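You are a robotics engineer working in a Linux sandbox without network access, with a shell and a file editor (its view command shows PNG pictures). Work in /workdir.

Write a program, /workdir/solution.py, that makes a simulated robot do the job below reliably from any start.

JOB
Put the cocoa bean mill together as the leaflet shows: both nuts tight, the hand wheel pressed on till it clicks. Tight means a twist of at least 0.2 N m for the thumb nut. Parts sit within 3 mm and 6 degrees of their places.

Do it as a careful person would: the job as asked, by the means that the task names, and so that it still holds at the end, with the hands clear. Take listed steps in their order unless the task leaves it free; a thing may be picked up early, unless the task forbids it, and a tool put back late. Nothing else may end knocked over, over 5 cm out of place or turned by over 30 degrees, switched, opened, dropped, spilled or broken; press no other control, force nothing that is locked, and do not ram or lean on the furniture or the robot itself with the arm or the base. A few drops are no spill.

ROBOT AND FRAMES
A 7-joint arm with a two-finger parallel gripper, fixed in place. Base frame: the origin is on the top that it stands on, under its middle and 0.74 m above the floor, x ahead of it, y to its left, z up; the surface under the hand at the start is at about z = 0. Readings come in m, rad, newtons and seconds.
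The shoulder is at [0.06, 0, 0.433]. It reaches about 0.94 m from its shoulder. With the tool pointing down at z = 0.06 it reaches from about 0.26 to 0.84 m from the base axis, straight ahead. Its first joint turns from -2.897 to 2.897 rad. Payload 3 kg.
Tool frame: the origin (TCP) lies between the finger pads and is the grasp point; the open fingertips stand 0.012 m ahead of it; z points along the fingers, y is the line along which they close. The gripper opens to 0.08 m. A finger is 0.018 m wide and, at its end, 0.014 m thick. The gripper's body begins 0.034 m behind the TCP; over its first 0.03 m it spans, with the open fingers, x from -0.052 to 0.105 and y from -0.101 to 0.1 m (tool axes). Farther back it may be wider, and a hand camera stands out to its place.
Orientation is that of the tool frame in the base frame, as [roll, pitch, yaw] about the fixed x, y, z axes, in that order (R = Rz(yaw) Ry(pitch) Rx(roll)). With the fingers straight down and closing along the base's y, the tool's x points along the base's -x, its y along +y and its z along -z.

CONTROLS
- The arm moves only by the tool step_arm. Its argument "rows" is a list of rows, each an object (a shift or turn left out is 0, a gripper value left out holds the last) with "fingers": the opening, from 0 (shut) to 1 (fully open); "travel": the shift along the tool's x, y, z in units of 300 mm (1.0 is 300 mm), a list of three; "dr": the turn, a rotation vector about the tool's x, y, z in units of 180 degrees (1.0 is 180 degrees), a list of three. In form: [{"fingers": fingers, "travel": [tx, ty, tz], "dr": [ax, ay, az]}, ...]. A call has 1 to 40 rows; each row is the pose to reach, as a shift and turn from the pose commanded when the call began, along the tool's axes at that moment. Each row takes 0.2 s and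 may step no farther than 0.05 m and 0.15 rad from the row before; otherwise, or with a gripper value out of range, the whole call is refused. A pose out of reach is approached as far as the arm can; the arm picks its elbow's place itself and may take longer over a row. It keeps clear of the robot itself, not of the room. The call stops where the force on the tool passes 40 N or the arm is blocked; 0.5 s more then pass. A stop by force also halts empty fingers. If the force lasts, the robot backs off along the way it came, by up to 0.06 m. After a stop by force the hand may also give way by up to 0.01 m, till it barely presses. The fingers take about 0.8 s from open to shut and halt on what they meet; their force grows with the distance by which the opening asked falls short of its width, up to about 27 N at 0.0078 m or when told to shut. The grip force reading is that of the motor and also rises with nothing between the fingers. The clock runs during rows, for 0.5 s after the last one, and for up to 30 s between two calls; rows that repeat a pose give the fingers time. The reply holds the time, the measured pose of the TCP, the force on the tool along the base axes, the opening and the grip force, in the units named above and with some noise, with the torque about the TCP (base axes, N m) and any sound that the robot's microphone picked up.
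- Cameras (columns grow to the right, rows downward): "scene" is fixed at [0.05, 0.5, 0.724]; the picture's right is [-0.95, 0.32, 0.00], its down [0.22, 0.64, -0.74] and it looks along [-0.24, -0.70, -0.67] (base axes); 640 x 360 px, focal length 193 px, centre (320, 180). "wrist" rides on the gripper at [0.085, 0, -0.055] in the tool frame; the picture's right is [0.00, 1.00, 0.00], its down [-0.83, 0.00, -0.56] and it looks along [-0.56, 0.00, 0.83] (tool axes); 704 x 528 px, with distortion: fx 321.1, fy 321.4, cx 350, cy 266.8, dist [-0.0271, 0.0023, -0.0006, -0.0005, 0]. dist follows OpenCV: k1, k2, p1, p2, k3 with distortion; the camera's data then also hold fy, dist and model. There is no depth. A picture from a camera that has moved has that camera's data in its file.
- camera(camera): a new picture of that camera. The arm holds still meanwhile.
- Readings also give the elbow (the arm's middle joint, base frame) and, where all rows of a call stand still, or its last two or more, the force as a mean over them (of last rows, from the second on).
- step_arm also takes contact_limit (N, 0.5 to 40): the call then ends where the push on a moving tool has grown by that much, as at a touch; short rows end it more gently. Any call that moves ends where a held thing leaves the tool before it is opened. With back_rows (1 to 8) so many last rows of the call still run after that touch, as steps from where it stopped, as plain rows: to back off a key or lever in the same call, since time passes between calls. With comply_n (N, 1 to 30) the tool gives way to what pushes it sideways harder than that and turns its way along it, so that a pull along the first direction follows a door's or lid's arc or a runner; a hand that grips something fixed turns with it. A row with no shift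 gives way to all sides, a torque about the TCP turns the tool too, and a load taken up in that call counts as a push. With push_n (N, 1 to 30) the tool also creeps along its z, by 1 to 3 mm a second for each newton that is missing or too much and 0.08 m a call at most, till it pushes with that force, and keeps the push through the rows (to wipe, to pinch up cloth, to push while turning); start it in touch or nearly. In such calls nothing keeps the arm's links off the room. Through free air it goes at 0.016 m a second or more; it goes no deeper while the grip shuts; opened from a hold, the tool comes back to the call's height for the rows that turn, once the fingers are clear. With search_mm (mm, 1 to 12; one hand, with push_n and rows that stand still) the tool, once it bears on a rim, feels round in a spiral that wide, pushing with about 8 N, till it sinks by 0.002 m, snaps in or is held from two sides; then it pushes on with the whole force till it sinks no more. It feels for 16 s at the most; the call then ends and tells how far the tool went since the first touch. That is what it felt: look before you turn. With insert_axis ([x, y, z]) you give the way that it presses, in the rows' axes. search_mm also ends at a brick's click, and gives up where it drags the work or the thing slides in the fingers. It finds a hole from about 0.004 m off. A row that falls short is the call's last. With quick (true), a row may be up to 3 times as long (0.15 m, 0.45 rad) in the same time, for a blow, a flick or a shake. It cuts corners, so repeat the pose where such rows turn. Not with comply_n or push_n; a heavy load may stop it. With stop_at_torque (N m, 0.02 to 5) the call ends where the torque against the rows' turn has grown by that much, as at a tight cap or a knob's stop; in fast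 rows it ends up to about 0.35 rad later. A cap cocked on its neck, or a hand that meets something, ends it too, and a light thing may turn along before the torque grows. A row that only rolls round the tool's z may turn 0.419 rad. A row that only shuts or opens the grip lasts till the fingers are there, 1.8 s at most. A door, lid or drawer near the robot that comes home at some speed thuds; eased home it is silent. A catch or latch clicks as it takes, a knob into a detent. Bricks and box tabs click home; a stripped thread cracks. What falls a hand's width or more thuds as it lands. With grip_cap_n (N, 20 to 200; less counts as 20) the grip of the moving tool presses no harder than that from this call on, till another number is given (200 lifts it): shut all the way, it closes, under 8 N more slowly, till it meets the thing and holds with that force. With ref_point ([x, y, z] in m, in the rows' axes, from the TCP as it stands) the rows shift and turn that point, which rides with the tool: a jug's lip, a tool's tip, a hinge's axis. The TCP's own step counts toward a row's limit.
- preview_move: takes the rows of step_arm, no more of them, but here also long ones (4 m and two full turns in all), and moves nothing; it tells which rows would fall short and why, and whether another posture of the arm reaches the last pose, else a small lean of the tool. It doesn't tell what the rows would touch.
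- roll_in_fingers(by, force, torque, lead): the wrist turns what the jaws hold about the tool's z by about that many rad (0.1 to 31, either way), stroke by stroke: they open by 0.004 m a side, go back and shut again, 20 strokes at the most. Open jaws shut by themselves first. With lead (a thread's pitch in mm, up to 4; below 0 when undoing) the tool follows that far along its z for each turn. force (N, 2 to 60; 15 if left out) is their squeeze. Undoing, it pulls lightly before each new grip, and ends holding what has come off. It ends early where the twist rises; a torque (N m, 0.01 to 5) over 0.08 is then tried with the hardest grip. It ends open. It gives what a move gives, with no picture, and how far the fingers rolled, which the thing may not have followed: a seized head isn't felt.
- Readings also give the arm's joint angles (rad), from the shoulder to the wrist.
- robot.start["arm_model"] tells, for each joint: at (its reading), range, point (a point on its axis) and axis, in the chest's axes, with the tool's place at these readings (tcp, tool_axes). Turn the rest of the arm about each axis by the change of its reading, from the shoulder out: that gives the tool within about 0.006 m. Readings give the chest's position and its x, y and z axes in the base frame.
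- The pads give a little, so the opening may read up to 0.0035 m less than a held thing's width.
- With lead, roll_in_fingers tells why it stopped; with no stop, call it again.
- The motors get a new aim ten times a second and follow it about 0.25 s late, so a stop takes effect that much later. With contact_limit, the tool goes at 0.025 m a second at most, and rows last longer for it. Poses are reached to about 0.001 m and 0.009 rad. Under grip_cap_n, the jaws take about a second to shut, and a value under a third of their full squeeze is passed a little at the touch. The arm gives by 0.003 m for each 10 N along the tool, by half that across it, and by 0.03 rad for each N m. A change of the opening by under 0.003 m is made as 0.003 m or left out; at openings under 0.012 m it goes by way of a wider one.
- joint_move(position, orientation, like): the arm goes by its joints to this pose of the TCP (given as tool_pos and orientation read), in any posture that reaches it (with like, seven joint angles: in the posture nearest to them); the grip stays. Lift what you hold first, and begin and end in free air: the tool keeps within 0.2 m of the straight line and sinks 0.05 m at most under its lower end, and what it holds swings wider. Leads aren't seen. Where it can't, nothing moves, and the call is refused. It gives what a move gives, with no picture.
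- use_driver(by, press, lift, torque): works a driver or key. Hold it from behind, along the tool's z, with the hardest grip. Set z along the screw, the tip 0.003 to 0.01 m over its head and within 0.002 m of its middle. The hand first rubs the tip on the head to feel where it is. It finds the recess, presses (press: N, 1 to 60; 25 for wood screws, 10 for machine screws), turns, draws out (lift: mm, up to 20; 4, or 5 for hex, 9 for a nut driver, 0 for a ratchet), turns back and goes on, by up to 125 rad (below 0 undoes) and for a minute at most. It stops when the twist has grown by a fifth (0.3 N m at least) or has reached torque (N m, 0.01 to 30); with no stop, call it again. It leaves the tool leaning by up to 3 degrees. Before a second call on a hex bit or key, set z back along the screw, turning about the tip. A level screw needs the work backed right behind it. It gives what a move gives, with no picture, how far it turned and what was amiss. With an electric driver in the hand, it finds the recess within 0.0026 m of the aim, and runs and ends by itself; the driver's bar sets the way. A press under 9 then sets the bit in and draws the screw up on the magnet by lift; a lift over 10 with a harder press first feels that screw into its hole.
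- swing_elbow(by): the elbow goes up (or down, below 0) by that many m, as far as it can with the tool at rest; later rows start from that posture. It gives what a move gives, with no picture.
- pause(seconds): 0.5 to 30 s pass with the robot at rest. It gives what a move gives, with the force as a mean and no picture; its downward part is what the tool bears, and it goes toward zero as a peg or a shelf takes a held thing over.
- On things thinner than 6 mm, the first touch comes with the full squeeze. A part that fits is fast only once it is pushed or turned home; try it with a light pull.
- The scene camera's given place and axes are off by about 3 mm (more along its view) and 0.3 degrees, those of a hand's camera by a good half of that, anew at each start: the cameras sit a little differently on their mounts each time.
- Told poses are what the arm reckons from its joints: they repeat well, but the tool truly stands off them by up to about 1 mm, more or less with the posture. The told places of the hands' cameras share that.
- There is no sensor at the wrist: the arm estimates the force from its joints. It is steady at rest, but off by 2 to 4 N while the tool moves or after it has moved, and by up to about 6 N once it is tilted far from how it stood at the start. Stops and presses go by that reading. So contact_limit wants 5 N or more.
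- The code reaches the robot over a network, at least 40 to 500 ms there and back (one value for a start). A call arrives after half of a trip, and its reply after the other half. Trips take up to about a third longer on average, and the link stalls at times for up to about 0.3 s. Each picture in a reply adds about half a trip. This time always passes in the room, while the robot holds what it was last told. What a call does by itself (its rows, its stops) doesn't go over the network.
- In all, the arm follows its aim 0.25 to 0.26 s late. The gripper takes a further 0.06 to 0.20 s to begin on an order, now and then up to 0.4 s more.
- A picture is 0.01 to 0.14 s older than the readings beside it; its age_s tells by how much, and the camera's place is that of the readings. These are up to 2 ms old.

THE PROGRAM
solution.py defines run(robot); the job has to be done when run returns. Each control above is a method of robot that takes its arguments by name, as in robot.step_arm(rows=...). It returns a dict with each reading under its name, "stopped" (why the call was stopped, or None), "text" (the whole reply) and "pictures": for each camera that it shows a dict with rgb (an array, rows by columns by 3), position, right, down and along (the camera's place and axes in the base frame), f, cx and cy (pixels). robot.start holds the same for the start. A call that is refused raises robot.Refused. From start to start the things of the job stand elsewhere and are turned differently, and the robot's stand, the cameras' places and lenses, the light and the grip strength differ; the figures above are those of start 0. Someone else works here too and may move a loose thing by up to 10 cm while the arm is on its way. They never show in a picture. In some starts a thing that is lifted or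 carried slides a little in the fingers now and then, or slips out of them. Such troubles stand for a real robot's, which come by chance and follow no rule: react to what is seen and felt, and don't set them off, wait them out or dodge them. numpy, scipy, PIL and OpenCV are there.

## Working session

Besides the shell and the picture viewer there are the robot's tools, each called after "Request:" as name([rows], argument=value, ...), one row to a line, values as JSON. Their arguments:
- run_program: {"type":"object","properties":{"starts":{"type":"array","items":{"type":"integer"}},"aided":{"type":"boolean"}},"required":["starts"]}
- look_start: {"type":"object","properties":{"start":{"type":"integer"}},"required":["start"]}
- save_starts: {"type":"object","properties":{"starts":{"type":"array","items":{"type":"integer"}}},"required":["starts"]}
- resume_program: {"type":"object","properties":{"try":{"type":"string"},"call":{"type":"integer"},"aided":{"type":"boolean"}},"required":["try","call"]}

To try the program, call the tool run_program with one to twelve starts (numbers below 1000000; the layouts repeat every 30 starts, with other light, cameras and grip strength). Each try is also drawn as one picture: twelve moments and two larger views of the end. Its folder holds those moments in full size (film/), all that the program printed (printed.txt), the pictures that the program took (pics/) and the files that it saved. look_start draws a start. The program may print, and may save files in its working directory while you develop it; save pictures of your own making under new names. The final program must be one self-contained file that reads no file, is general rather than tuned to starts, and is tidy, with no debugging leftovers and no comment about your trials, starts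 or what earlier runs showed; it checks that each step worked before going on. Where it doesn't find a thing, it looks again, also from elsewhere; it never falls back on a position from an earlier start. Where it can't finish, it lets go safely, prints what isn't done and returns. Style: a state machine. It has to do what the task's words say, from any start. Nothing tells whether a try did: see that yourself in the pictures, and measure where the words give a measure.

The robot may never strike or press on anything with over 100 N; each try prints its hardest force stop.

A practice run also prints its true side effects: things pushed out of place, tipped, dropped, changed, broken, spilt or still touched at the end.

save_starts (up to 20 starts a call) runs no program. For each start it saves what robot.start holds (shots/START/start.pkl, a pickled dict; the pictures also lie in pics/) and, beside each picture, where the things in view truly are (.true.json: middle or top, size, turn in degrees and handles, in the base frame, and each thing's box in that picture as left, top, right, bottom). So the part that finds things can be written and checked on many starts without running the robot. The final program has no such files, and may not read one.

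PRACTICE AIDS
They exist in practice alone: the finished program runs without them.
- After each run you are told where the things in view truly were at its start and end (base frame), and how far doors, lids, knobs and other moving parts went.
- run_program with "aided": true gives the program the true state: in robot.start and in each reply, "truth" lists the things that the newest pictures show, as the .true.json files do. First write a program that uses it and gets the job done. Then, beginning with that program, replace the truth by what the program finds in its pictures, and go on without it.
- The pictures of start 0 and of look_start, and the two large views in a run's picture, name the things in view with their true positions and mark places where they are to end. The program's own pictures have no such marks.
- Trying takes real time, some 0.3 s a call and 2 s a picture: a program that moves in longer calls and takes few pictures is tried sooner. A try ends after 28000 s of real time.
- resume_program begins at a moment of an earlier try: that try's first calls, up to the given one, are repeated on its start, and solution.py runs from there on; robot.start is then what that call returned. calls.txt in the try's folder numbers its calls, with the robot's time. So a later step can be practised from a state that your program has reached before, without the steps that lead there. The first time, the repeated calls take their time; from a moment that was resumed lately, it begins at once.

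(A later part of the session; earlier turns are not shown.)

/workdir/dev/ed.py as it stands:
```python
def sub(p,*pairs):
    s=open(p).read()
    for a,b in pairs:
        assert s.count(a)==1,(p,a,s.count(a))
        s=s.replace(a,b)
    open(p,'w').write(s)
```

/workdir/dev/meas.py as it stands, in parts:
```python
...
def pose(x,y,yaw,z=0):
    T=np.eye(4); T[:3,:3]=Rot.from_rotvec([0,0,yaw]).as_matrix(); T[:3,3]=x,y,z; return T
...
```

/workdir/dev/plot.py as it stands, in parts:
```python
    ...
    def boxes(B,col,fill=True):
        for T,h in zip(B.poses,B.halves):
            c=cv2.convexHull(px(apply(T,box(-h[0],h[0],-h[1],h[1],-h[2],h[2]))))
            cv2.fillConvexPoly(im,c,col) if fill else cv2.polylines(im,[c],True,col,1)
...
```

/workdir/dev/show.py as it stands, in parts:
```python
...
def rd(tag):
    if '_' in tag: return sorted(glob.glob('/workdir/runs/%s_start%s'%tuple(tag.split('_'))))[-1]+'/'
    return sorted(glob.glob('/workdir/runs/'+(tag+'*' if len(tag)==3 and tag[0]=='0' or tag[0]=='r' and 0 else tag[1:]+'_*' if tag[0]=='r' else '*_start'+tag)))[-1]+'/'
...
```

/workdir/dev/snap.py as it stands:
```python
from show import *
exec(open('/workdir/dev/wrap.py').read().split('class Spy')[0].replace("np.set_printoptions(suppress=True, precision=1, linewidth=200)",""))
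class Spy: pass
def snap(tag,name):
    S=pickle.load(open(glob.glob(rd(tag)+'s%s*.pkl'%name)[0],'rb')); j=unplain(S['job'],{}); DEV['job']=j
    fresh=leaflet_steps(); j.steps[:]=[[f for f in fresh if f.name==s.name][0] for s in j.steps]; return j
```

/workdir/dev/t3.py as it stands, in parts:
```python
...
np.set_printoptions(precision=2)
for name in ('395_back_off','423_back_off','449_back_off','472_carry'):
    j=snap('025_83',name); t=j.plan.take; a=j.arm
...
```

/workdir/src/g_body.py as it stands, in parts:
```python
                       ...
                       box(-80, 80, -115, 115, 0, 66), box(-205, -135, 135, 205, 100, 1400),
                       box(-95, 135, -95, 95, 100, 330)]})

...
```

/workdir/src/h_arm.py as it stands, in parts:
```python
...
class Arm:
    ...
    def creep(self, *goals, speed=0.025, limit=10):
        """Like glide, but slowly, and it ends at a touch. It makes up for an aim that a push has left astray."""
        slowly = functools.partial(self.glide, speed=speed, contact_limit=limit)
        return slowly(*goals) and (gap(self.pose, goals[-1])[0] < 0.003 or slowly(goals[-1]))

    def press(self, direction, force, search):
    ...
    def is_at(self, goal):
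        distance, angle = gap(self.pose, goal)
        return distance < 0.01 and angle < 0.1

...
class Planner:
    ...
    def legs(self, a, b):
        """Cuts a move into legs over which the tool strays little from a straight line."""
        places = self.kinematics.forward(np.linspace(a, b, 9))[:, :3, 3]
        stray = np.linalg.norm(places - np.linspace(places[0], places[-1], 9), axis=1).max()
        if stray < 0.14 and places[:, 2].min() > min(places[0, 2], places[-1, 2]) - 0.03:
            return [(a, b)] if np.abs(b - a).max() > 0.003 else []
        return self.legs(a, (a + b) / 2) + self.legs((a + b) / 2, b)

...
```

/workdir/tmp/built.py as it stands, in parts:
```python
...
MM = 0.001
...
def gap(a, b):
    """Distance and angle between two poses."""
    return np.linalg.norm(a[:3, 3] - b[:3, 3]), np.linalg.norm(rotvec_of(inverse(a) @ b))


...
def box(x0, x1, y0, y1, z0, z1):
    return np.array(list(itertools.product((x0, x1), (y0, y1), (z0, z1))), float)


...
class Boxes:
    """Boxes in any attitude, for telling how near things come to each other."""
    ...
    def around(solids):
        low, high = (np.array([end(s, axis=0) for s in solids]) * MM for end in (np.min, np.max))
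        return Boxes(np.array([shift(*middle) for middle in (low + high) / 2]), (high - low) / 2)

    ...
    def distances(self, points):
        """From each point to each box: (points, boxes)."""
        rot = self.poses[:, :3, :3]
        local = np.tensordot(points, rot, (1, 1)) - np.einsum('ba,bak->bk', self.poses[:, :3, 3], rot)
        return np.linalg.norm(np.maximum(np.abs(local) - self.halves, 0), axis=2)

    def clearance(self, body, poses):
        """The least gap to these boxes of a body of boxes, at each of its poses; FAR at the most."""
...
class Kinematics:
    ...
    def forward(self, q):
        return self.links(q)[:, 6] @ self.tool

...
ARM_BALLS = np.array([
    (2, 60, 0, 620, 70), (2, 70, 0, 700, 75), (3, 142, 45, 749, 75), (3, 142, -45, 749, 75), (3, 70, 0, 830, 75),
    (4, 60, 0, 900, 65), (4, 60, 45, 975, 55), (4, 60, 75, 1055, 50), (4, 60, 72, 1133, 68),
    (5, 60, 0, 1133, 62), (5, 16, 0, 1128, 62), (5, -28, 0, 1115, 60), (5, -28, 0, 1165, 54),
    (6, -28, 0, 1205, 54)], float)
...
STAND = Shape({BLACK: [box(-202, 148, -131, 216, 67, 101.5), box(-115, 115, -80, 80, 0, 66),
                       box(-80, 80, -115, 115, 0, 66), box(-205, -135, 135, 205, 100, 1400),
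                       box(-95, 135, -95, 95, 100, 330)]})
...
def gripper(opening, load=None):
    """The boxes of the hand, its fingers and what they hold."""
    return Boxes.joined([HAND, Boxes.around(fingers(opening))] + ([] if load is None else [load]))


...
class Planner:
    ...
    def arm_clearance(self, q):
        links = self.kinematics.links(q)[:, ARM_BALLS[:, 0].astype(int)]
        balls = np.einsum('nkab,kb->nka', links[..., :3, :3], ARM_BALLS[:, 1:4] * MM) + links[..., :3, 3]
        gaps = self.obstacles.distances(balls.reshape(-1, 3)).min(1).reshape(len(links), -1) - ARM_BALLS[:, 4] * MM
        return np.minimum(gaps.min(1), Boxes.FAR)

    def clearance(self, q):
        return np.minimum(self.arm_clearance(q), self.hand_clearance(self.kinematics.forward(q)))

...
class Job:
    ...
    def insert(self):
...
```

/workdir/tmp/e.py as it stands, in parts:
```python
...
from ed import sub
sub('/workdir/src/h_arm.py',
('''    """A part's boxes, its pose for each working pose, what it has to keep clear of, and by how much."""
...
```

```bash
cd /workdir && for r in 025_start83 027_start101 029_start131; do echo "== $r"; grep -n -B6 -A3 "robot's body\|at its end" runs/$r/log.txt | grep -v "pause\|see_" | cut -c1-230; done | head -120; cd dev; cat > qs.py <<'EOF'
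from snap import *
tag,a,b=sys.argv[1],int(sys.argv[2]),int(sys.argv[3])
np.set_printoptions(precision=2)
for f in sorted(glob.glob(rd(tag)+'s*.pkl')):
    n=f.split('/')[-1][1:-4]
    if a<=int(n[:3])<=b:
        j=snap(tag,n); print(n,j.arm.q,np.round(j.arm.pose[:3,3],3).tolist(), '' if j.plan is None else ('take',j.plan.take.ready_posture,j.plan.take.above_posture,'put',j.plan.put.ready_posture,j.plan.put.above_posture) if 'carry' in n else '')
EOF
python3 qs.py 029_130 183 260
```

```text
== 025_start83
536-   plan bean hopper at [ 237.2 -191.4    0. ] tilt 0 w67 o79 lean 5 cost 3.4 -> PARK [-145.4 -295.1   97.3] lean 5 cost 1.5
537-[approach] bean hopper t=962 #385 real 910 
538-   #386 step_arm  -> [114.7 -17.6 175.8] F[1.4 0.5 2.7] w78.9 
539-   #387 joint_move  -> [ 199.3 -187.   221.8] F[1.3 0.  1.5] w78.9 
542:   #390 step_arm {'contact_limit': 10} -> [ 199.1 -187.8  148.3] F[ 1.4 -0.5  1.5] w78.9 out of reach, approached as far as the arm can: row 16 (row 16: joint 3 at its end (1 is at the shoulder); short by 0.006 m and 0.0 rad)
543:   #391 step_arm {'contact_limit': 10} -> [ 199.3 -187.5  145.6] F[ 1.4 -0.3  1.7] w78.9 out of reach, approached as far as the arm can: row 2 (row 2: joint 3 at its end (1 is at the shoulder); short by 0.006 m and 0.0 rad)
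546-[pick] bean hopper t=982 #393 real 923 
547:   #394 step_arm {'contact_limit': 8} -> [ 197.7 -188.1  143.8] F[ 1.4 -0.2  2. ] w78.9 out of reach, approached as far as the arm can: row 2 (row 2: joint 3 at its end (1 is at the shoulder); short by 0.003 m and 0.0 rad)
548:   #395 step_arm {'contact_limit': 8} -> [ 196.4 -188.5  141. ] F[ 0.8 -0.5  3.2] w78.9 out of reach, approached as far as the arm can: row 3 (row 3: joint 3 at its end (1 is at the shoulder); short by 0.004 m and 0.017 rad)
549-[back_off] bean hopper t=986 #395 real 924 the fingers met something
550-[mislay] bean hopper t=986 #395 real 924 
551-   #396 step_arm  -> [ 200.6 -187.4  222.1] F[ 1.1 -1.3  1.9] w78.9 
--
568-   #410 step_arm  -> [ 206.1 -340.2  152.6] F[-0.4  0.   0.9] w78.9 
569-   #411 joint_move  -> [ 206.1 -340.3  192.3] F[ 0.3  0.6 -0.4] w78.9 
570-   #412 joint_move  -> [  60.3 -360.1  200.7] F[1.1 0.3 2.2] w78.9 
571-   #413 step_arm  -> [ 239.3 -191.9  222.7] F[ 0.8 -0.3  0.5] w78.9 
574:   #416 step_arm {'contact_limit': 10} -> [ 238.8 -192.   216.8] F[1.  0.5 1. ] w78.9 out of reach, approached as far as the arm can: row 2 (row 2: the arm would meet the robot's body; short by 0.004 m and 0.0 rad)
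575:   #417 step_arm {'contact_limit': 10} -> [ 238.8 -192.1  216.8] F[0.9 0.5 1. ] w78.9 out of reach, approached as far as the arm can: row 1 (row 1: the arm would meet the robot's body; short by 0.005 m and 0.0 rad)
578-[pick] bean hopper t=1034 #419 real 966 
579:   #420 step_arm {'contact_limit': 8} -> [ 238.7 -191.8  211.9] F[0.3 0.1 1.3] w78.9 out of reach, approached as far as the arm can: row 4 (row 4: the arm would meet the robot's body; short by 0.005 m and 0.0 rad)
580:   #421 step_arm {'contact_limit': 8} -> [ 238.8 -191.8  211.9] F[0.3 0.  1.3] w78.9 out of reach, approached as far as the arm can: row 2 (row 2: the arm would meet the robot's body; short by 0.005 m and 0.0 rad)
581:   #422 step_arm {'contact_limit': 8} -> [ 238.8 -191.8  211.9] F[0.4 0.1 1.3] w78.9 out of reach, approached as far as the arm can: row 2 (row 2: the arm would meet the robot's body; short by 0.005 m and 0.0 rad)
582:   #423 step_arm {'contact_limit': 8} -> [ 238.8 -191.8  211.9] F[0.4 0.  1.3] w78.9 out of reach, approached as far as the arm can: row 2 (row 2: the arm would meet the robot's body; short by 0.005 m and 0.0 rad)
583-[back_off] bean hopper t=1040 #423 real 969 the fingers met something
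584-[mislay] bean hopper t=1040 #423 real 969 
585-   #424 step_arm  -> [ 238.7 -190.7  222.5] F[ 0.9 -0.5  1.9] w78.9 
--
602-   #438 step_arm  -> [ 207.3 -339.   152.9] F[0.7 0.8 0.3] w78.9 
603-   #439 joint_move  -> [ 206.9 -339.1  193.3] F[-0.5  0.9 -1.4] w78.9 
604-   #440 joint_move  -> [  50.7 -366.4  203.5] F[ 1.3 -0.1  3. ] w78.9 
605-   #441 joint_move  -> [ 200.5 -187.1  222.4] F[0.  0.7 1.3] w78.9 
608:   #444 step_arm {'contact_limit': 10} -> [ 199.7 -186.4  147.3] F[-0.5  0.4  1.7] w78.9 out of reach, approached as far as the arm can: row 17 (row 17: joint 3 at its end (1 is at the shoulder); short by 0.006 m and 0.0 rad)
609:   #445 step_arm {'contact_limit': 10} -> [ 199.2 -187.   144. ] F[0.4 0.1 0.9] w78.9 out of reach, approached as far as the arm can: row 2 (row 2: joint 3 at its end (1 is at the shoulder); short by 0.005 m and 0.0 rad)
612-[pick] bean hopper t=1088 #447 real 1012 
613:   #448 step_arm {'contact_limit': 8} -> [ 197.6 -187.6  142.8] F[0.3 0.1 1.5] w78.9 out of reach, approached as far as the arm can: row 2 (row 2: joint 3 at its end (1 is at the shoulder); short by 0.003 m and 0.0 rad)
614:   #449 step_arm {'contact_limit': 8} -> [ 196.4 -187.9  139.8] F[ 0.6 -0.6  2.4] w78.9 out of reach, approached as far as the arm can: row 3 (row 3: joint 3 at its end (1 is at the shoulder); short by 0.004 m and 0.017 rad)
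615-[back_off] bean hopper t=1090 #449 real 1013 the fingers met something
616-[mislay] bean hopper t=1090 #449 real 1013 
617-   #450 step_arm  -> [ 201.  -186.8  222.1] F[ 0.7 -0.6  1.9] w78.9 
== 027_start101
121-[pick] drive roller t=159 #95 real 171 
122-   #96 step_arm {'contact_limit': 8} -> [-337.5  -62.6   48.8] F[ 0.2  1.  -0.7] w61.2 
123-   #97 step_arm  -> [-337.1  -62.5   48.9] F[-1.4  1.1 -0.6] w49.9 
124-[carry] drive roller t=165 #97 real 175 
125-   #98 step_arm  -> [-338.   -62.3   78.2] F[-1.2  1.4 -4.2] w49.9 
126:   #99 step_arm  -> [-341.6  -49.3   86.5] F[-0.7  0.9 -4. ] w49.9 out of reach, approached as far as the arm can: row 1 (row 1: the arm would meet the robot's body; short by 0.005 m and 0.017 rad)
127:   #100 step_arm  -> [-341.6  -49.8   87.6] F[-0.8  0.8 -4.2] w49.9 out of reach, approached as far as the arm can: row 1 (row 1: the arm would meet the robot's body; short by 0.019 m and 0.0 rad)
128-   #101 step_arm  -> [-341.1  -49.4  246.9] F[ 1.1  1.2 -5.6] w49.9 
129-   #102 joint_move  -> [-340.9  -49.6  247.4] F[ 1.2  1.1 -5.2] w49.9 
130-   #103 step_arm  -> [ -82.4 -145.9  270.7] F[-1.7 -0.9 -2.7] w49.9 
--
157-   plan idle roller at [-309.6   -7.    27. ] tilt 0 w50 o62 lean 15 cost 2.8 -> mill [ 0.  18.3 96.1] lean 0 cost 0.8
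158-[approach] idle roller t=196 #119 real 211 
159-   #120 step_arm  -> [ -0.  -19.3 163.7] F[-0.8  0.8  0.4] w61.7 
160-   #121 joint_move  -> [-311.8  -11.7  163.7] F[-0.2  1.2  0.3] w61.7 
163:   #124 step_arm {'contact_limit': 10} -> [-311.9  -11.8  135.4] F[-0.5  0.4  0.5] w61.7 out of reach, approached as far as the arm can: row 7 (row 7: the arm would meet the robot's body; short by 0.005 m and 0.0 rad)
164:   #125 step_arm {'contact_limit': 10} -> [-312.1  -12.   130.7] F[-0.9 -0.5  0.4] w61.7 out of reach, approached as far as the arm can: row 2 (row 2: the arm would meet the robot's body; short by 0.005 m and 0.0 rad)
167-[pick] idle roller t=208 #127 real 222 
== 029_start131
170-[pick] idle roller t=201 #122 real 230 
171-   #123 step_arm {'contact_limit': 8} -> [-312.5  -12.1   47.3] F[0.6 0.7 1. ] w62.0 
172-   #124 step_arm  -> [-312.5  -12.2   47.3] F[ 0.4 -0.3  1.5] w49.8 
173-[carry] idle roller t=206 #124 real 234 
174-   #125 step_arm  -> [-312.3  -12.    78.3] F[-0.3  0.2 -6.2] w49.8 
175:   #126 step_arm  -> [-314.2  -12.4   91.7] F[-1.8  0.5 -6.3] w49.8 out of reach, approached as far as the arm can: row 1 (row 1: the arm would meet the robot's body; short by 0.006 m and 0.0 rad)
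176:   #127 step_arm  -> [-314.3  -12.7   91.7] F[-2.1  0.6 -6.1] w49.8 out of reach, approached as far as the arm can: row 1 (row 1: the arm would meet the robot's body; short by 0.021 m and 0.017 rad)
177:   #128 step_arm  -> [-314.2  -12.6   91.7] F[-2.2  0.4 -6.2] w49.8 out of reach, approached as far as the arm can: row 1 (row 1: the arm would meet the robot's body; short by 0.023 m and 0.017 rad)
178-[set_aside] idle roller t=211 #128 real 241 the way is blocked
179:   #129 step_arm {'contact_limit': 10} -> [-314.1  -12.5   92.8] F[-1.3 -0.7 -5.9] w49.8 out of reach, approached as far as the arm can: row 1 (row 1: the arm would meet the robot's body; short by 0.004 m and 0.0 rad)
180:   #130 step_arm {'contact_limit': 10} -> [-314.2  -12.4   92.7] F[-1.2 -0.7 -5.9] w49.8 out of reach, approached as far as the arm can: row 1 (row 1: the arm would meet the robot's body; short by 0.005 m and 0.0 rad)
181-[carry] idle roller t=213 #130 real 244 
182:   #131 step_arm  -> [-314.2  -12.4   92.7] F[-1.3 -0.7 -5.9] w49.8 out of reach, approached as far as the arm can: row 1 (row 1: the arm would meet the robot's body; short by 0.02 m and 0.017 rad)
183:   #132 step_arm  -> [-314.2  -12.4   92.7] F[-1.4 -0.7 -5.9] w49.8 out of reach, approached as far as the arm can: row 1 (row 1: the arm would meet the robot's body; short by 0.02 m and 0.017 rad)
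184:   #133 step_arm  -> [-314.2  -12.4   92.7] F[-1.4 -0.7 -5.9] w49.8 out of reach, approached as far as the arm can: row 1 (row 1: the arm would meet the robot's body; short by 0.023 m and 0.017 rad)
185-[set_aside] idle roller t=216 #133 real 248 the way is blocked
186:   #134 step_arm {'contact_limit': 10} -> [-314.2  -12.4   92.7] F[-1.3 -0.8 -5.8] w49.8 out of reach, approached as far as the arm can: row 1 (row 1: the arm would meet the robot's body; short by 0.005 m and 0.0 rad)
187:   #135 step_arm {'contact_limit': 10} -> [-314.2  -12.4   92.7] F[-1.3 -0.8 -5.8] w49.8 out of reach, approached as far as the arm can: row 1 (row 1: the arm would meet the robot's body; short by 0.005 m and 0.0 rad)
188-[carry] idle roller t=218 #135 real 251 
189-   #136 step_arm  -> [-312.2  -12.8  102.7] F[-2.1  0.  -4.9] w49.8 
190-   #137 step_arm {'contact_limit': 10} -> [-312.5  -12.7   77.4] F[-1.1  1.8 -3.5] w49.8 
183_pick [ 0.52  0.65  0.01  2.45 -0.1   0.04  0.22] [0.439, 0.227, 0.046] 
185_carry [ 0.53  0.75 -0.    2.4  -0.1  -0.02  0.23] [0.438, 0.227, 0.016] ('take', array([ 0.52,  0.65,  0.01,  2.45, -0.1 ,  0.03,  0.22]), array([ 0.47,  0.35,  0.05,  2.57, -0.08,  0.23,  0.2 ]), 'put', array([ 0.38,  0.43, -0.72,  2.63, -2.12, -0.33, -0.49]), array([ 0.4 ,  0.43, -0.74,  2.63, -2.14, -0.34, -0.47]))
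190_line_up [-1.81  0.06  1.53  3.03 -0.48  0.12 -2.15] [0.345, -0.034, 0.169] 
198_insert [-1.81  0.06  1.53  3.03 -0.48  0.12 -2.15] [0.345, -0.034, 0.169] 
201_back_out [-1.73  0.05  1.47  3.04 -0.43  0.11 -2.19] [0.345, -0.034, 0.168] 
201_line_up [-1.73  0.05  1.47  3.04 -0.43  0.11 -2.19] [0.345, -0.034, 0.168] 
209_insert [-1.73  0.05  1.47  3.04 -0.43  0.11 -2.19] [0.345, -0.034, 0.168] 
212_back_out [-1.73  0.05  1.47  3.04 -0.43  0.11 -2.19] [0.345, -0.034, 0.168] 
212_line_up [-1.73  0.05  1.47  3.04 -0.43  0.11 -2.19] [0.345, -0.034, 0.168] 
220_insert [-1.73  0.05  1.47  3.04 -0.43  0.11 -2.19] [0.345, -0.034, 0.168] 
223_back_out [-1.73  0.05  1.47  3.04 -0.43  0.11 -2.19] [0.345, -0.034, 0.168] 
223_set_aside [-1.73  0.05  1.47  3.04 -0.43  0.11 -2.19] [0.345, -0.034, 0.168] 
224_carry [-1.73  0.05  1.47  3.04 -0.43  0.11 -2.19] [0.345, -0.034, 0.168] ('take', array([ 0.52,  0.65,  0.01,  2.45, -0.1 ,  0.03,  0.22]), array([ 0.47,  0.35,  0.05,  2.57, -0.08,  0.23,  0.2 ]), 'put', array([ 0.22,  0.66,  0.23,  2.36, -0.24,  0.3 , -2.49]), array([ 0.1 ,  0.38,  0.38,  2.46, -0.13,  0.49, -2.55]))
227_set_down [ 0.24  0.66  0.22  2.36 -0.22  0.3  -2.5 ] [0.442, 0.227, 0.051] 
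233_approach [ 0.08  0.39  0.39  2.46 -0.13  0.48 -2.56] [0.441, 0.228, 0.146] 
233_choose [ 0.08  0.39  0.39  2.46 -0.13  0.48 -2.56] [0.441, 0.228, 0.146] 
240_pick [ 0.53  0.65  0.01  2.45 -0.04  0.04 -2.57] [0.439, 0.227, 0.046] 
242_carry [ 0.55  0.75 -0.01  2.4  -0.05 -0.01 -2.54] [0.44, 0.227, 0.016] ('take', array([ 0.53,  0.66,  0.  ,  2.45, -0.03,  0.04, -2.57]), array([ 0.52,  0.35,  0.01,  2.56, -0.02,  0.23, -2.58]), 'put', array([-0.66,  0.44,  0.76,  2.64,  2.07, -0.34, -1.25]), array([-0.68,  0.44,  0.78,  2.64,  2.09, -0.35, -1.27]))
247_line_up [ 1.49  0.65 -1.16  2.86  1.59  0.6  -0.39] [0.344, -0.034, 0.137] 
253_insert [ 1.46  0.67 -1.12  2.85  1.65  0.59 -0.42] [0.344, -0.033, 0.13] 
254_release [ 1.36  0.8  -0.97  2.79  1.8   0.65 -0.51] [0.344, -0.034, 0.097] 
255_check [ 1.36  0.8  -0.97  2.79  1.8   0.65 -0.51] [0.344, -0.034, 0.097] 
257_next_step [ 1.36  0.8  -0.97  2.79  1.8   0.65 -0.51] [0.344, -0.034, 0.097] 
259_approach [ 1.51  0.64 -1.18  2.87  1.57  0.58 -0.39] [0.344, -0.034, 0.141] 
259_choose [ 1.51  0.64 -1.18  2.87  1.57  0.58 -0.39] [0.344, -0.034, 0.141] 
```

```bash
cd /workdir/dev; export OMP_NUM_THREADS=1; sed -n '115,135p;157,185p' ../runs/027_start101/log.txt | cut -c1-150; sed -n '186,235p' ../runs/029_start131/log.txt | grep -v "pause\|see_" | cut -c1-150; cat > qs2.py <<'EOF'
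from snap import *
np.set_printoptions(precision=2)
def rep(j,q,label):
    K=j.arm.kinematics; T=K.forward(q)
    links = K.links(q)[:, ARM_BALLS[:, 0].astype(int)]
    balls = (np.einsum('nkab,kb->nka', links[..., :3, :3], ARM_BALLS[:, 1:4] * MM) + links[..., :3, 3])[0]
    gaps=STAND.boxes.distances(balls)-ARM_BALLS[:,4:]*MM
    hc=[round(Boxes.around([p/MM]).clearance(gripper(j.arm.width),T)[0]/MM) for p in STAND.pieces]
    print(label,q,np.round(T[0,:3,3],3).tolist(),'hand',hc,'balls',np.round(gaps.min(1)/MM).astype(int).tolist())
for tag,ns in (('029_131',['125_carry','128_set_aside','130_carry']),('027_101',['127_pick']),('025_83',['419_pick','423_back']),('029_130',['190_line'])):
    for n in ns:
        try: j=snap(tag,n)
        except Exception as e: continue
        rep(j,j.arm.q,tag+' '+n)
EOF
python3 qs2.py; python3 qs.py 029_131 115 190; python3 qs.py 027_101 90 135
```

```text
   #90 joint_move  -> [-338.4  -62.7  164.5] F[-0.6  0.3  0.2] w61.2 
   #91 pause  -> [-338.2  -62.7  164.1] F[-0.6  0.3  0.4] w61.2 
   p023 see_thing 0.67 n263 at [-339.4  -65.8   27. ] moved [ 0.4 -0.1  0. ] rot [ 0.   0.  -0.1]
   #93 step_arm {'contact_limit': 10} -> [-337.7  -62.1   77.6] F[-0.7  0.8  1.4] w61.2 
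   #94 pause  -> [-337.6  -62.1   77.8] F[-0.7  0.8  1.2] w61.2 
   p024 see_thing 0.68 n396 at [-339.6  -66.1   27. ] moved [-0.2 -0.3  0. ] rot [0. 0. 0.]
[pick] drive roller t=159 #95 real 171 
   #96 step_arm {'contact_limit': 8} -> [-337.5  -62.6   48.8] F[ 0.2  1.  -0.7] w61.2 
   #97 step_arm  -> [-337.1  -62.5   48.9] F[-1.4  1.1 -0.6] w49.9 
[carry] drive roller t=165 #97 real 175 
   #98 step_arm  -> [-338.   -62.3   78.2] F[-1.2  1.4 -4.2] w49.9 
   #99 step_arm  -> [-341.6  -49.3   86.5] F[-0.7  0.9 -4. ] w49.9 out of reach, approached as far as the arm can: row 1 (row 1: the arm would meet th
   #100 step_arm  -> [-341.6  -49.8   87.6] F[-0.8  0.8 -4.2] w49.9 out of reach, approached as far as the arm can: row 1 (row 1: the arm would meet t
   #101 step_arm  -> [-341.1  -49.4  246.9] F[ 1.1  1.2 -5.6] w49.9 
   #102 joint_move  -> [-340.9  -49.6  247.4] F[ 1.2  1.1 -5.2] w49.9 
   #103 step_arm  -> [ -82.4 -145.9  270.7] F[-1.7 -0.9 -2.7] w49.9 
   #104 joint_move  -> [ -82.8 -146.   270.5] F[-1.6 -0.8 -2.7] w49.9 
   #105 step_arm  -> [  0.1 -18.8 234.9] F[-0.1  0.4 -5. ] w49.7 
   #106 step_arm  -> [ -0.4 -18.6 145.2] F[-0.2  0.3 -4.5] w49.7 
   #107 step_arm {'contact_limit': 10} -> [  0.1 -18.1 119.9] F[-0.3  0.4 -4.1] w49.7 
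[line_up] drive roller t=182 #107 real 196 
   plan idle roller at [-309.6   -7.    27. ] tilt 0 w50 o62 lean 15 cost 2.8 -> mill [ 0.  18.3 96.1] lean 0 cost 0.8
[approach] idle roller t=196 #119 real 211 
   #120 step_arm  -> [ -0.  -19.3 163.7] F[-0.8  0.8  0.4] w61.7 
   #121 joint_move  -> [-311.8  -11.7  163.7] F[-0.2  1.2  0.3] w61.7 
   #122 pause  -> [-311.6  -11.8  163.6] F[-0.3  1.2  0.3] w61.7 
   p028 see_thing 0.74 n241 at [-309.    -7.3   27. ] moved [ 0.6 -0.3  0. ] rot [0. 0. 0.]
   #124 step_arm {'contact_limit': 10} -> [-311.9  -11.8  135.4] F[-0.5  0.4  0.5] w61.7 out of reach, approached as far as the arm can: row 7 (row 7:
   #125 step_arm {'contact_limit': 10} -> [-312.1  -12.   130.7] F[-0.9 -0.5  0.4] w61.7 out of reach, approached as far as the arm can: row 2 (row 2:
   #126 pause  -> [-312.1  -12.2  130.7] F[-0.8 -0.5  0.5] w61.7 
   p029 see_thing 0.81 n308 at [-309.3   -7.6   27. ] moved [-0.2 -0.2  0. ] rot [0. 0. 0.]
[pick] idle roller t=208 #127 real 222 
   #128 step_arm {'contact_limit': 8} -> [-310.9  -12.6   48. ] F[-0.1  1.   0. ] w61.7 
   #129 step_arm  -> [-310.9  -12.7   48.1] F[ 0.   1.3 -0.2] w49.9 
[carry] idle roller t=218 #129 real 228 
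   #130 step_arm  -> [-310.4  -12.8   77.4] F[ 0.3  0.7 -4.7] w49.9 
   #131 step_arm  -> [-311.2  -12.7  237.7] F[ 0.5  1.1 -4.8] w49.9 
   #132 joint_move  -> [-311.3  -13.   237.4] F[ 0.5  1.1 -4.9] w49.9 
   #133 step_arm  -> [  0.2  17.4 143.8] F[-0.5 -0.8 -4.6] w49.7 
   #134 joint_move  -> [  0.4  18.2 144.6] F[-1.3 -0.6 -4.9] w49.7 
   #135 step_arm {'contact_limit': 10} -> [ -0.6  18.1 121. ] F[-2.  -0.5 -4.1] w49.7 
[line_up] idle roller t=232 #135 real 244 
   #136 step_arm {'contact_limit': 10} -> [ -0.3  18.4 120.2] F[-1.6 -0.2 -4.1] w49.7 
   #137 pause  -> [ -0.3  18.4 120.1] F[-1.8 -0.2 -4.1] w49.7 
   p030 see_held 0.65 n298 at [ 2.   0.  24.6] moved [1.7 0.  2.8] rot [-0.  -0.1 -0. ]
   p030 see_mill 0.36 n1116 at [0.3 0.  0.3] moved [0.3 0.  0.3] rot [-0.1 -0.   0. ]
   #139 step_arm {'contact_limit': 10} -> [  0.7  15.9 114.3] F[-1.   0.  -4.3] w49.7 
   #140 pause  -> [  0.8  16.  114.4] F[-0.9  0.1 -4.3] w49.7 
   p031 see_held 0.66 n298 at [ 2.   0.1 24.6] moved [0. 0. 0.] rot [-0.   0.   0.1]
   p031 see_mill 0.31 n1147 at [0.4 0.2 0.5] moved [0.1 0.1 0.2] rot [-0.  -0.   0.1]
   #134 step_arm {'contact_limit': 10} -> [-314.2  -12.4   92.7] F[-1.3 -0.8 -5.8] w49.8 out of reach, approached as far as the arm can: row 1 (row 1:
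   #135 step_arm {'contact_limit': 10} -> [-314.2  -12.4   92.7] F[-1.3 -0.8 -5.8] w49.8 out of reach, approached as far as the arm can: row 1 (row 1:
[carry] idle roller t=218 #135 real 251 
   #136 step_arm  -> [-312.2  -12.8  102.7] F[-2.1  0.  -4.9] w49.8 
   #137 step_arm {'contact_limit': 10} -> [-312.5  -12.7   77.4] F[-1.1  1.8 -3.5] w49.8 
[set_down] idle roller t=221 #137 real 255 
   #140 step_arm {'contact_limit': 6} -> [-312.2  -12.1   47.3] F[-0.4  0.1 -2.5] w49.8 stopped in row 14: TOUCH
   #141 step_arm  -> [-312.2  -12.1   47.3] F[-0.6  0.7 -0.1] w57.8 
   #142 step_arm  -> [-312.3  -11.8   78. ] F[-1.9  0.2  1.3] w57.8 
   #143 step_arm  -> [-312.4  -13.   164.3] F[-1.1  1.3 -2.2] w57.8 
[mislay] idle roller t=230 #143 real 265 
[survey] idle roller t=230 #143 real 265 
   #144 joint_move  -> [-296.6 -254.5  282.9] F[-2.2  0.9 -1. ] w57.8 
   #145 joint_move  -> [-300.5 -101.5  400.5] F[-0.3 -0.5 -0.3] w57.8 
   #148 joint_move  -> [   1.  -100.9  401.2] F[-1.6  0.2  0.9] w57.8 
   #151 joint_move  -> [228.8 -30.3 398.4] F[-0.9  0.7 -0.7] w57.8 
   loose [('bean hopper', '[ 350.9 -151.1    0. ]'), ('nib pan', '[239.5  39.2   0. ]'), ('hand wheel', '[101.2   8.    0. ]'), ('clamp bar', '[-55.  
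[choose] idle roller t=244 #153 real 278 
   plan idle roller at [-308.9   -6.4   27. ] tilt 0 w50 o56 lean 55 cost 3.1 -> mill [ 0.  18.3 96.1] lean 0 cost 1.1
[approach] idle roller t=244 #153 real 278 
   #154 step_arm  -> [228.8 -30.6 398.7] F[-1.1  0.7 -0.6] w54.8 
   #155 joint_move  -> [-317.3  -21.7  155.4] F[-1.   0.5  0.3] w54.8 
   #158 step_arm {'contact_limit': 10} -> [-314.9  -18.4   69.4] F[-1.7 -1.3  0.8] w54.8 
[pick] idle roller t=257 #160 real 288 
   #161 step_arm {'contact_limit': 8} -> [-316.1  -23.2   39.1] F[-2.6  1.   1.2] w54.8 
   #162 step_arm  -> [-316.1  -23.2   39.1] F[-2.4  1.2  1. ] w49.8 
[carry] idle roller t=263 #162 real 292 
   #163 step_arm  -> [-316.3  -23.4   69.8] F[-1.4  0.1 -3.8] w49.8 
   #164 step_arm  -> [-316.9  -22.9  109.1] F[ 0.7 -1.7 -3.3] w49.8 
   #165 step_arm  -> [  0.5  18.3 235.8] F[-1.2 -1.7 -5.7] w49.8 
   #166 joint_move  -> [  0.2  18.5 235.4] F[ 0.8  0.7 -5. ] w49.8 
   #167 step_arm  -> [ -0.5  17.9 144.7] F[-1.4  0.9 -4. ] w49.8 
   #168 step_arm {'contact_limit': 10} -> [ -0.7  18.7 120.2] F[-0.8 -0.4 -4.6] w49.8 
[line_up] idle roller t=276 #168 real 309 
   #169 step_arm {'contact_limit': 10} -> [  0.5  18.3 119.8] F[-1.  -1.1 -4.9] w49.8 
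   #172 step_arm {'contact_limit': 10} -> [  0.5  18.4 109.6] F[-0.7  0.6 -4.2] w49.8 
029_131 128_set_aside [-0.79  0.58  0.35  2.79 -2.24  0.01 -0.11] [0.254, 0.05, 0.092] hand [22, 40, 40, 40, 13] balls [189, 248, 284, 266, 220, 178, 103, 41, 15, 91, 83, 78, 80, 77]
029_131 130_carry [-0.78  0.58  0.35  2.79 -2.23  0.01 -0.11] [0.255, 0.05, 0.093] hand [23, 40, 40, 40, 14] balls [189, 249, 285, 267, 221, 179, 104, 42, 15, 92, 84, 79, 81, 77]
027_101 127_pick [-0.56  0.38  0.17  2.87 -2.08 -0.16 -0.2 ] [0.256, 0.052, 0.131] hand [40, 40, 40, 40, 14] balls [207, 269, 312, 299, 245, 199, 122, 47, 6, 84, 80, 80, 81, 78]
025_83 419_pick [ 0.8  -0.17 -1.04  2.87  2.73 -0.39  0.27] [0.231, -0.076, 0.217] hand [40, 40, 40, 40, 38] balls [164, 168, 215, 254, 302, 260, 220, 189, 151, 144, 109, 88, 61, 45]
025_83 423_back [ 0.85 -0.14 -1.11  2.87  2.76 -0.36  0.23] [0.232, -0.076, 0.212] hand [40, 40, 40, 40, 39] balls [166, 170, 221, 256, 301, 258, 218, 186, 148, 142, 107, 84, 58, 44]
029_130 190_line [-1.81  0.06  1.53  3.03 -0.48  0.12 -2.15] [0.346, -0.034, 0.169] hand [40, 40, 40, 40, 40] balls [171, 178, 237, 264, 279, 229, 170, 109, 52, 71, 114, 161, 158, 157]
122_pick [-0.82  0.65  0.38  2.76 -2.28  0.07 -0.08] [0.256, 0.052, 0.078] 
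124_carry [-0.87  0.79  0.39  2.69 -2.35  0.14 -0.08] [0.256, 0.052, 0.047] ('take', array([-0.8 ,  0.65,  0.37,  2.75, -2.3 ,  0.05, -0.06]), array([-0.24,  0.25, -0.05,  2.84, -2.31, -0.31,  0.14]), 'put', array([ 0.85,  0.5 , -0.17,  2.37,  0.28,  0.29,  1.22]), array([ 0.9 ,  0.37, -0.23,  2.4 ,  0.22,  0.38,  1.26]))
128_set_aside [-0.79  0.58  0.35  2.79 -2.24  0.01 -0.11] [0.255, 0.05, 0.092] 
130_carry [-0.78  0.58  0.35  2.79 -2.23  0.01 -0.11] [0.255, 0.051, 0.093] ('take', array([-0.8 ,  0.65,  0.37,  2.75, -2.3 ,  0.05, -0.06]), array([-0.24,  0.25, -0.05,  2.84, -2.31, -0.31,  0.14]), 'put', array([-0.38,  0.58,  0.13,  2.45, -0.58,  0.22, -0.09]), array([-0.58,  0.28,  0.37,  2.56, -0.37,  0.42, -0.27]))
133_set_aside [-0.78  0.58  0.35  2.79 -2.23  0.01 -0.11] [0.255, 0.051, 0.093] 
135_carry [-0.78  0.58  0.35  2.79 -2.23  0.01 -0.11] [0.255, 0.051, 0.093] ('take', array([-0.8 ,  0.65,  0.37,  2.75, -2.3 ,  0.05, -0.06]), array([-0.24,  0.25, -0.05,  2.84, -2.31, -0.31,  0.14]), 'put', array([-0.8 ,  0.65,  0.37,  2.75, -2.3 ,  0.05, -0.06]), array([-0.24,  0.25, -0.05,  2.84, -2.31, -0.31,  0.14]))
137_set_down [-0.84  0.66  0.39  2.76 -2.28  0.07 -0.1 ] [0.256, 0.052, 0.077] 
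143_mislay [-0.19  0.24 -0.11  2.85 -2.26 -0.32  0.09] [0.257, 0.051, 0.164] 
143_survey [-0.19  0.24 -0.11  2.85 -2.26 -0.32  0.09] [0.257, 0.051, 0.164] 
153_approach [0.56 0.52 0.03 1.47 0.22 1.04 1.23] [0.652, 0.421, 0.398] 
153_choose [0.56 0.52 0.03 1.47 0.22 1.04 1.23] [0.652, 0.421, 0.398] 
160_pick [-0.35  0.58  0.08  2.74  1.09  0.83 -0.17] [0.258, 0.046, 0.07] 
162_carry [-0.35  0.7   0.08  2.66  1.1   0.8  -0.21] [0.261, 0.042, 0.039] ('take', array([-0.36,  0.58,  0.08,  2.73,  1.07,  0.83, -0.16]), array([-0.35,  0.2 ,  0.04,  2.9 ,  0.93,  0.98,  0.05]), 'put', array([ 0.49,  0.49,  0.11,  2.37, -0.19,  0.28, -1.57]), array([ 0.46,  0.37,  0.16,  2.41, -0.16,  0.38, -1.6 ]))
168_line_up [ 0.46  0.49  0.14  2.37 -0.25  0.29 -1.53] [0.455, 0.294, 0.12] 
174_insert [ 0.47  0.52  0.13  2.37 -0.26  0.26 -1.52] [0.456, 0.294, 0.11] 
175_release [ 0.48  0.56  0.12  2.35 -0.27  0.24 -1.51] [0.455, 0.294, 0.095] 
176_check [ 0.48  0.56  0.12  2.35 -0.27  0.24 -1.51] [0.455, 0.294, 0.095] 
178_next_step [ 0.48  0.56  0.12  2.35 -0.27  0.24 -1.51] [0.455, 0.294, 0.095] 
180_approach [ 0.4   0.37  0.21  2.41 -0.21  0.38 -1.56] [0.456, 0.294, 0.164] 
180_choose [ 0.4   0.37  0.21  2.41 -0.21  0.38 -1.56] [0.456, 0.294, 0.164] 
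187_pick [ 0.57  0.68  0.17  2.28 -2.33  0.23 -0.65] [0.345, 0.327, 0.047] 
189_carry [ 0.54  0.78  0.19  2.23 -2.39  0.27 -0.62] [0.346, 0.327, 0.018] ('take', array([ 0.59,  0.68,  0.15,  2.28, -2.35,  0.22, -0.62]), array([ 0.77,  0.39, -0.06,  2.43, -2.02,  0.05, -0.92]), 'put', array([ 0.64,  0.37, -0.05,  2.48, -0.99,  0.39, -0.82]), array([ 0.63,  0.36, -0.05,  2.49, -0.98,  0.4 , -0.83]))
095_pick [ 1.19  0.65 -0.53  2.79  2.36  0.22 -0.38] [0.273, -0.002, 0.078] 
097_carry [ 1.18  0.78 -0.5   2.74  2.41  0.3  -0.39] [0.273, -0.002, 0.049] ('take', array([ 1.12,  0.63, -0.51,  2.78,  2.41,  0.19, -0.47]), array([ 0.64,  0.16, -0.11,  2.92,  2.16, -0.18, -0.38]), 'put', array([ 0.59,  0.49, -0.02,  2.36,  0.04,  0.29,  1.33]), array([ 0.6 ,  0.37, -0.03,  2.39,  0.03,  0.38,  1.33]))
107_line_up [ 0.61  0.5  -0.04  2.35  0.06  0.3   1.31] [0.481, 0.268, 0.12] 
113_insert [ 0.61  0.51 -0.04  2.35  0.06  0.27  1.31] [0.481, 0.268, 0.115] 
114_release [ 0.61  0.56 -0.03  2.34  0.06  0.24  1.31] [0.481, 0.268, 0.099] 
115_check [ 0.61  0.56 -0.03  2.34  0.06  0.23  1.31] [0.48, 0.268, 0.098] 
117_next_step [ 0.61  0.56 -0.03  2.34  0.06  0.23  1.31] [0.481, 0.268, 0.098] 
119_approach [ 0.63  0.37 -0.05  2.4   0.05  0.37  1.31] [0.481, 0.267, 0.164] 
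119_choose [ 0.63  0.37 -0.05  2.4   0.05  0.37  1.31] [0.481, 0.267, 0.164] 
127_pick [-0.56  0.38  0.17  2.87 -2.08 -0.16 -0.2 ] [0.256, 0.052, 0.13] 
129_carry [-0.96  0.81  0.44  2.72 -2.27  0.2  -0.2 ] [0.257, 0.052, 0.048] ('take', array([-0.81,  0.65,  0.38,  2.75, -2.31,  0.06, -0.05]), array([-0.25,  0.24, -0.04,  2.84, -2.3 , -0.3 ,  0.13]), 'put', array([ 0.67,  0.48, -0.03,  2.38,  0.04,  0.28,  1.39]), array([ 0.68,  0.36, -0.04,  2.41,  0.04,  0.37,  1.4 ]))
135_line_up [ 0.67  0.48 -0.03  2.38  0.05  0.27  1.39] [0.455, 0.293, 0.121] 
```

```bash
cd /workdir && export OMP_NUM_THREADS=1 OPENBLAS_NUM_THREADS=1 && (python3 dev/plan1.py $(seq 0 14) > tmp/plan_a0.txt & python3 dev/plan1.py $(seq 15 29) > tmp/plan_a1.txt; wait) && cat dev/plan1.py && python3 - <<'EOF'
import sys; sys.path.insert(0,'/workdir/dev')
from ed import sub
sub('src/h_arm.py',
('''        return slowly(*goals) and (gap(self.pose, goals[-1])[0] < 0.003 or slowly(goals[-1]))
''','''        unhindered = slowly(*goals) and (gap(self.pose, goals[-1])[0] < 0.003 or slowly(goals[-1]))
        return unhindered and self.is_at(goals[-1])
'''),
('''        """Cuts a move into legs over which the tool strays little from a straight line."""
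        places = self.kinematics.forward(np.linspace(a, b, 9))[:, :3, 3]
        stray = np.linalg.norm(places - np.linspace(places[0], places[-1], 9), axis=1).max()
        if stray < 0.14 and places[:, 2].min() > min(places[0, 2], places[-1, 2]) - 0.03:
''','''        """Cuts a move into legs over which the tool strays little from a straight line, and a laden arm rolls little."""
        places = self.kinematics.forward(np.linspace(a, b, 9))[:, :3, 3]
        stray = np.linalg.norm(places - np.linspace(places[0], places[-1], 9), axis=1).max()
        roll = 0 if self.arm.held_width is None else np.abs(b - a)[[2, 4]].max()
        if stray < 0.14 and roll < 0.7 and places[:, 2].min() > min(places[0, 2], places[-1, 2]) - 0.03:
'''))
sub('src/g_body.py',('box(-95, 135, -95, 95, 100, 330)','box(-100, 143, -100, 100, 100, 330)'))
EOF
(python3 dev/plan1.py $(seq 0 14) > tmp/plan_b0.txt & python3 dev/plan1.py $(seq 15 29) > tmp/plan_b1.txt; wait); cat tmp/plan_a?.txt > tmp/pa; cat tmp/plan_b?.txt > tmp/pb; diff tmp/pa tmp/pb | cut -c1-260 | head -80; wc tmp/pa
```

```text
from det2 import *
class FakeArm:
    def __init__(s,start):
        s.kinematics=Kinematics(start); s.q=np.array(start['joint angles'])
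ST=pickle.load(open(glob.glob('/workdir/shots/*/start.pkl')[0],'rb'))
def full_room(s):
    R=true_room(s); f='tmp/bare%d.pk'%s
    if not os.path.exists(f): pickle.dump(Finder([loadv(f,CAL[s][1]) for f in sorted(glob.glob(rundir(s)+'s?.pkl'))]).bare_table(R.mill),open(f,'wb'))
    R.bare=pickle.load(open(f,'rb')); return R
def short(n): return n.replace('bearing ','').replace('clamp ','').replace('thumb ','').replace('left ','L').replace('right ','R').replace('hand ','').replace('bean ','').replace('nib ','')
def do_step(C,R,st,out,most=6):
    for tries in range(most):
        c=C.direct(st) or C.detour(st) or C.clearing(st)
        if c is None:
            th=R.of_kind(st.kind)[0]; out.append('%s:NONE(seat %d at %s r%.2f)'%(short(st.name),any(C.usable_holds(st,th)),np.round(apply(inverse(R.mill),th.pose[:3,3])[:2]*1000).astype(int),np.hypot(*th.pose[:2,3]))); break
        th=c.thing
        if c.to_mill:
            if c.take.cost+c.put.cost>6: out.append('%s!%.1f+%.1f'%(short(st.name),c.take.cost,c.put.cost))
            if st.kind is PANS and C.pushing(st,th) is None: out.append('NOPUSH')
            break
        th.pose=th.kind.at_rest(c.put.work@c.held)
        out.append(('' if th.kind is st.kind else short(st.name)+'<')+short(th.kind.name)+'*%.1f(w%.0f l%.0f>%.0f t%.0f)'%(c.take.cost,c.width*1000,np.degrees(leaning(c.take.work)),np.degrees(leaning(c.put.work)),np.degrees(th.kind.tilt(th.pose[2,:3]))))
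    else: out.append('LOOP'); th=R.of_kind(st.kind)[0]
    R.loose.remove(th); th.pose=R.mill@st.seat; R.fitted.append(th)
if __name__=='__main__':
  for s in map(int,sys.argv[1:]):
    R=full_room(s); arm=FakeArm(ST); C=Chooser(arm,R); out=[]; t0=time.time()
    for st in leaflet_steps(): do_step(C,R,st,out)
    print(s,'%.0fs'%(time.time()-t0),' '.join(out),flush=True)
1,6c1,6
< 0 12s block*2.3(w66 l0>0 t0) bar*2.1(w66 l0>0 t0) pan*1.3(w17 l5>5 t0)
< 1 10s block*3.3(w66 l15>0 t0) pan*1.1(w2 l0>0 t0)
< 2 10s bar*5.0(w66 l20>0 t0) pan*1.0(w2 l0>0 t0)
< 3 10s block*3.0(w16 l0>5 t0) pan*1.5(w2 l0>0 t0)
< 4 76s block*2.2(w66 l0>0 t0) block*2.7(w16 l0>5 t0) Rnut<wheel*2.0(w58 l10>5 t0) nut*5.1(w27 l35>0 t0)
< 5 21s bar*2.0(w66 l0>0 t0) nut*3.1(w27 l15>0 t0) nut*5.1(w27 l50>25 t0) wheel<hopper*0.1(w12 l0>0 t0)
---
> 0 10s block*2.3(w66 l0>0 t0) bar*2.1(w66 l0>0 t0) pan*1.3(w17 l5>5 t0)
> 1 9s block*3.3(w66 l15>0 t0) pan*1.1(w2 l0>0 t0)
> 2 8s bar*5.0(w66 l20>0 t0) pan*1.0(w2 l0>0 t0)
> 3 8s block*3.0(w16 l0>5 t0) pan*1.5(w2 l0>0 t0)
> 4 59s block*2.2(w66 l0>0 t0) block*2.7(w16 l0>5 t0) Rnut<wheel*2.0(w58 l10>5 t0) nut*5.1(w27 l35>0 t0)
> 5 15s bar*2.0(w66 l0>0 t0) nut*3.1(w27 l15>0 t0) nut*6.8(w27 l30>20 t0) wheel<hopper*0.1(w12 l0>0 t0)
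8,14c8,14
< 7 15s bar*2.0(w66 l0>0 t0) nut*1.3(w27 l0>0 t0) pan*1.2(w2 l0>0 t0)
< 8 15s hopper*2.6(w67 l15>15 t0) pan*1.5(w2 l5>5 t0)
< 9 7s block*2.8(w16 l0>5 t0) bar*2.4(w66 l0>0 t0)
< 10 20s bar*3.3(w16 l0>10 t0) nut*5.5(w27 l40>10 t0) wheel<hopper*1.3(w12 l15>15 t0)
< 11 18s bar*4.6(w16 l30>20 t0) wheel*3.0(w58 l25>15 t0) hopper*3.6(w12 l40>40 t0)
< 12 6s bar*3.3(w16 l0>10 t0)
< 13 12s nut*3.5(w27 l20>0 t0)
---
> 7 13s bar*2.0(w66 l0>0 t0) nut*1.3(w27 l0>0 t0) pan*1.2(w2 l0>0 t0)
> 8 13s hopper*2.6(w67 l15>15 t0) pan*1.5(w2 l5>5 t0)
> 9 6s block*2.8(w16 l0>5 t0) bar*2.4(w66 l0>0 t0)
> 10 22s bar*3.3(w16 l0>10 t0) nut*5.7(w27 l25>5 t0) wheel<hopper*1.3(w12 l15>15 t0)
> 11 16s bar*4.6(w16 l30>20 t0) wheel*3.0(w58 l25>15 t0) hopper*3.6(w12 l40>40 t0)
> 12 5s bar*3.3(w16 l0>10 t0)
> 13 11s nut*3.5(w27 l20>0 t0)
16,30c16,30
< 15 11s block*4.7(w66 l25>0 t0) bar*2.4(w66 l5>0 t0) nut*6.0(w27 l50>30 t0)
< 16 8s block*1.9(w66 l0>0 t0) nut*2.8(w27 l15>0 t0)
< 17 5s nut*3.5(w27 l20>0 t0)
< 18 7s pan*1.1(w2 l0>0 t0)
< 19 16s block*2.2(w66 l0>0 t0) block*2.6(w66 l5>0 t0) bar*2.3(w66 l0>0 t0)
< 20 13s bar*3.5(w66 l15>0 t0) pan*2.7(w2 l5>5 t0)
< 21 10s block*2.4(w16 l0>5 t0) block*2.5(w66 l0>0 t0)
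< 22 17s block*4.0(w16 l5>10 t0) hopper*2.5(w67 l10>10 t0) pan*1.3(w2 l0>0 t0)
< 23 14s block*7.6(w66 l40>15 t0) hopper*4.1(w67 l10>10 t0)
< 24 10s block*3.3(w66 l5>0 t0) pan*1.5(w2 l0>0 t0)
< 25 11s block*4.0(w16 l0>5 t0) bar*2.4(w66 l5>0 t0) nut*3.0(w27 l5>0 t0)
< 26 10s block*1.9(w66 l0>0 t0) bar*2.0(w66 l0>0 t0) pan*2.9(w2 l20>15 t0)
< 27 9s block*5.2(w16 l25>15 t0)
< 28 21s block*2.0(w66 l0>0 t0) bar*5.0(w16 l25>10 t0) nut*2.6(w27 l5>0 t0) hopper*2.0(w67 l5>5 t0) pan*1.2(w2 l0>0 t0)
< 29 11s hopper*3.2(w67 l20>20 t0)
---
> 15 7s block*4.7(w66 l25>0 t0) bar*2.4(w66 l5>0 t0) nut*6.0(w27 l50>30 t0)
> 16 7s block*1.9(w66 l0>0 t0) nut*2.8(w27 l15>0 t0)
> 17 4s nut*3.5(w27 l20>0 t0)
> 18 6s pan*1.1(w2 l0>0 t0)
> 19 13s block*2.2(w66 l0>0 t0) block*2.6(w66 l5>0 t0) bar*2.3(w66 l0>0 t0)
> 20 10s bar*3.5(w66 l15>0 t0) pan*2.7(w2 l5>5 t0)
> 21 8s block*2.4(w16 l0>5 t0) block*2.5(w66 l0>0 t0)
> 22 13s block*4.0(w16 l5>10 t0) hopper*2.5(w67 l10>10 t0) pan*1.3(w2 l0>0 t0)
> 23 10s block*7.6(w66 l40>15 t0) hopper*4.1(w67 l10>10 t0)
> 24 8s block*3.3(w66 l5>0 t0) pan*1.5(w2 l0>0 t0)
> 25 9s block*4.0(w16 l0>5 t0) bar*2.4(w66 l5>0 t0) nut*3.0(w27 l5>0 t0)
> 26 8s block*1.9(w66 l0>0 t0) bar*2.0(w66 l0>0 t0) pan*2.9(w2 l20>15 t0)
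> 27 7s block*5.2(w16 l25>15 t0)
> 28 19s block*2.0(w66 l0>0 t0) bar*5.0(w16 l25>10 t0) nut*2.6(w27 l5>0 t0) hopper*2.0(w67 l5>5 t0) pan*1.2(w2 l0>0 t0)
> 29 10s hopper*3.2(w67 l20>20 t0)
  30  270 1781 tmp/pa
```

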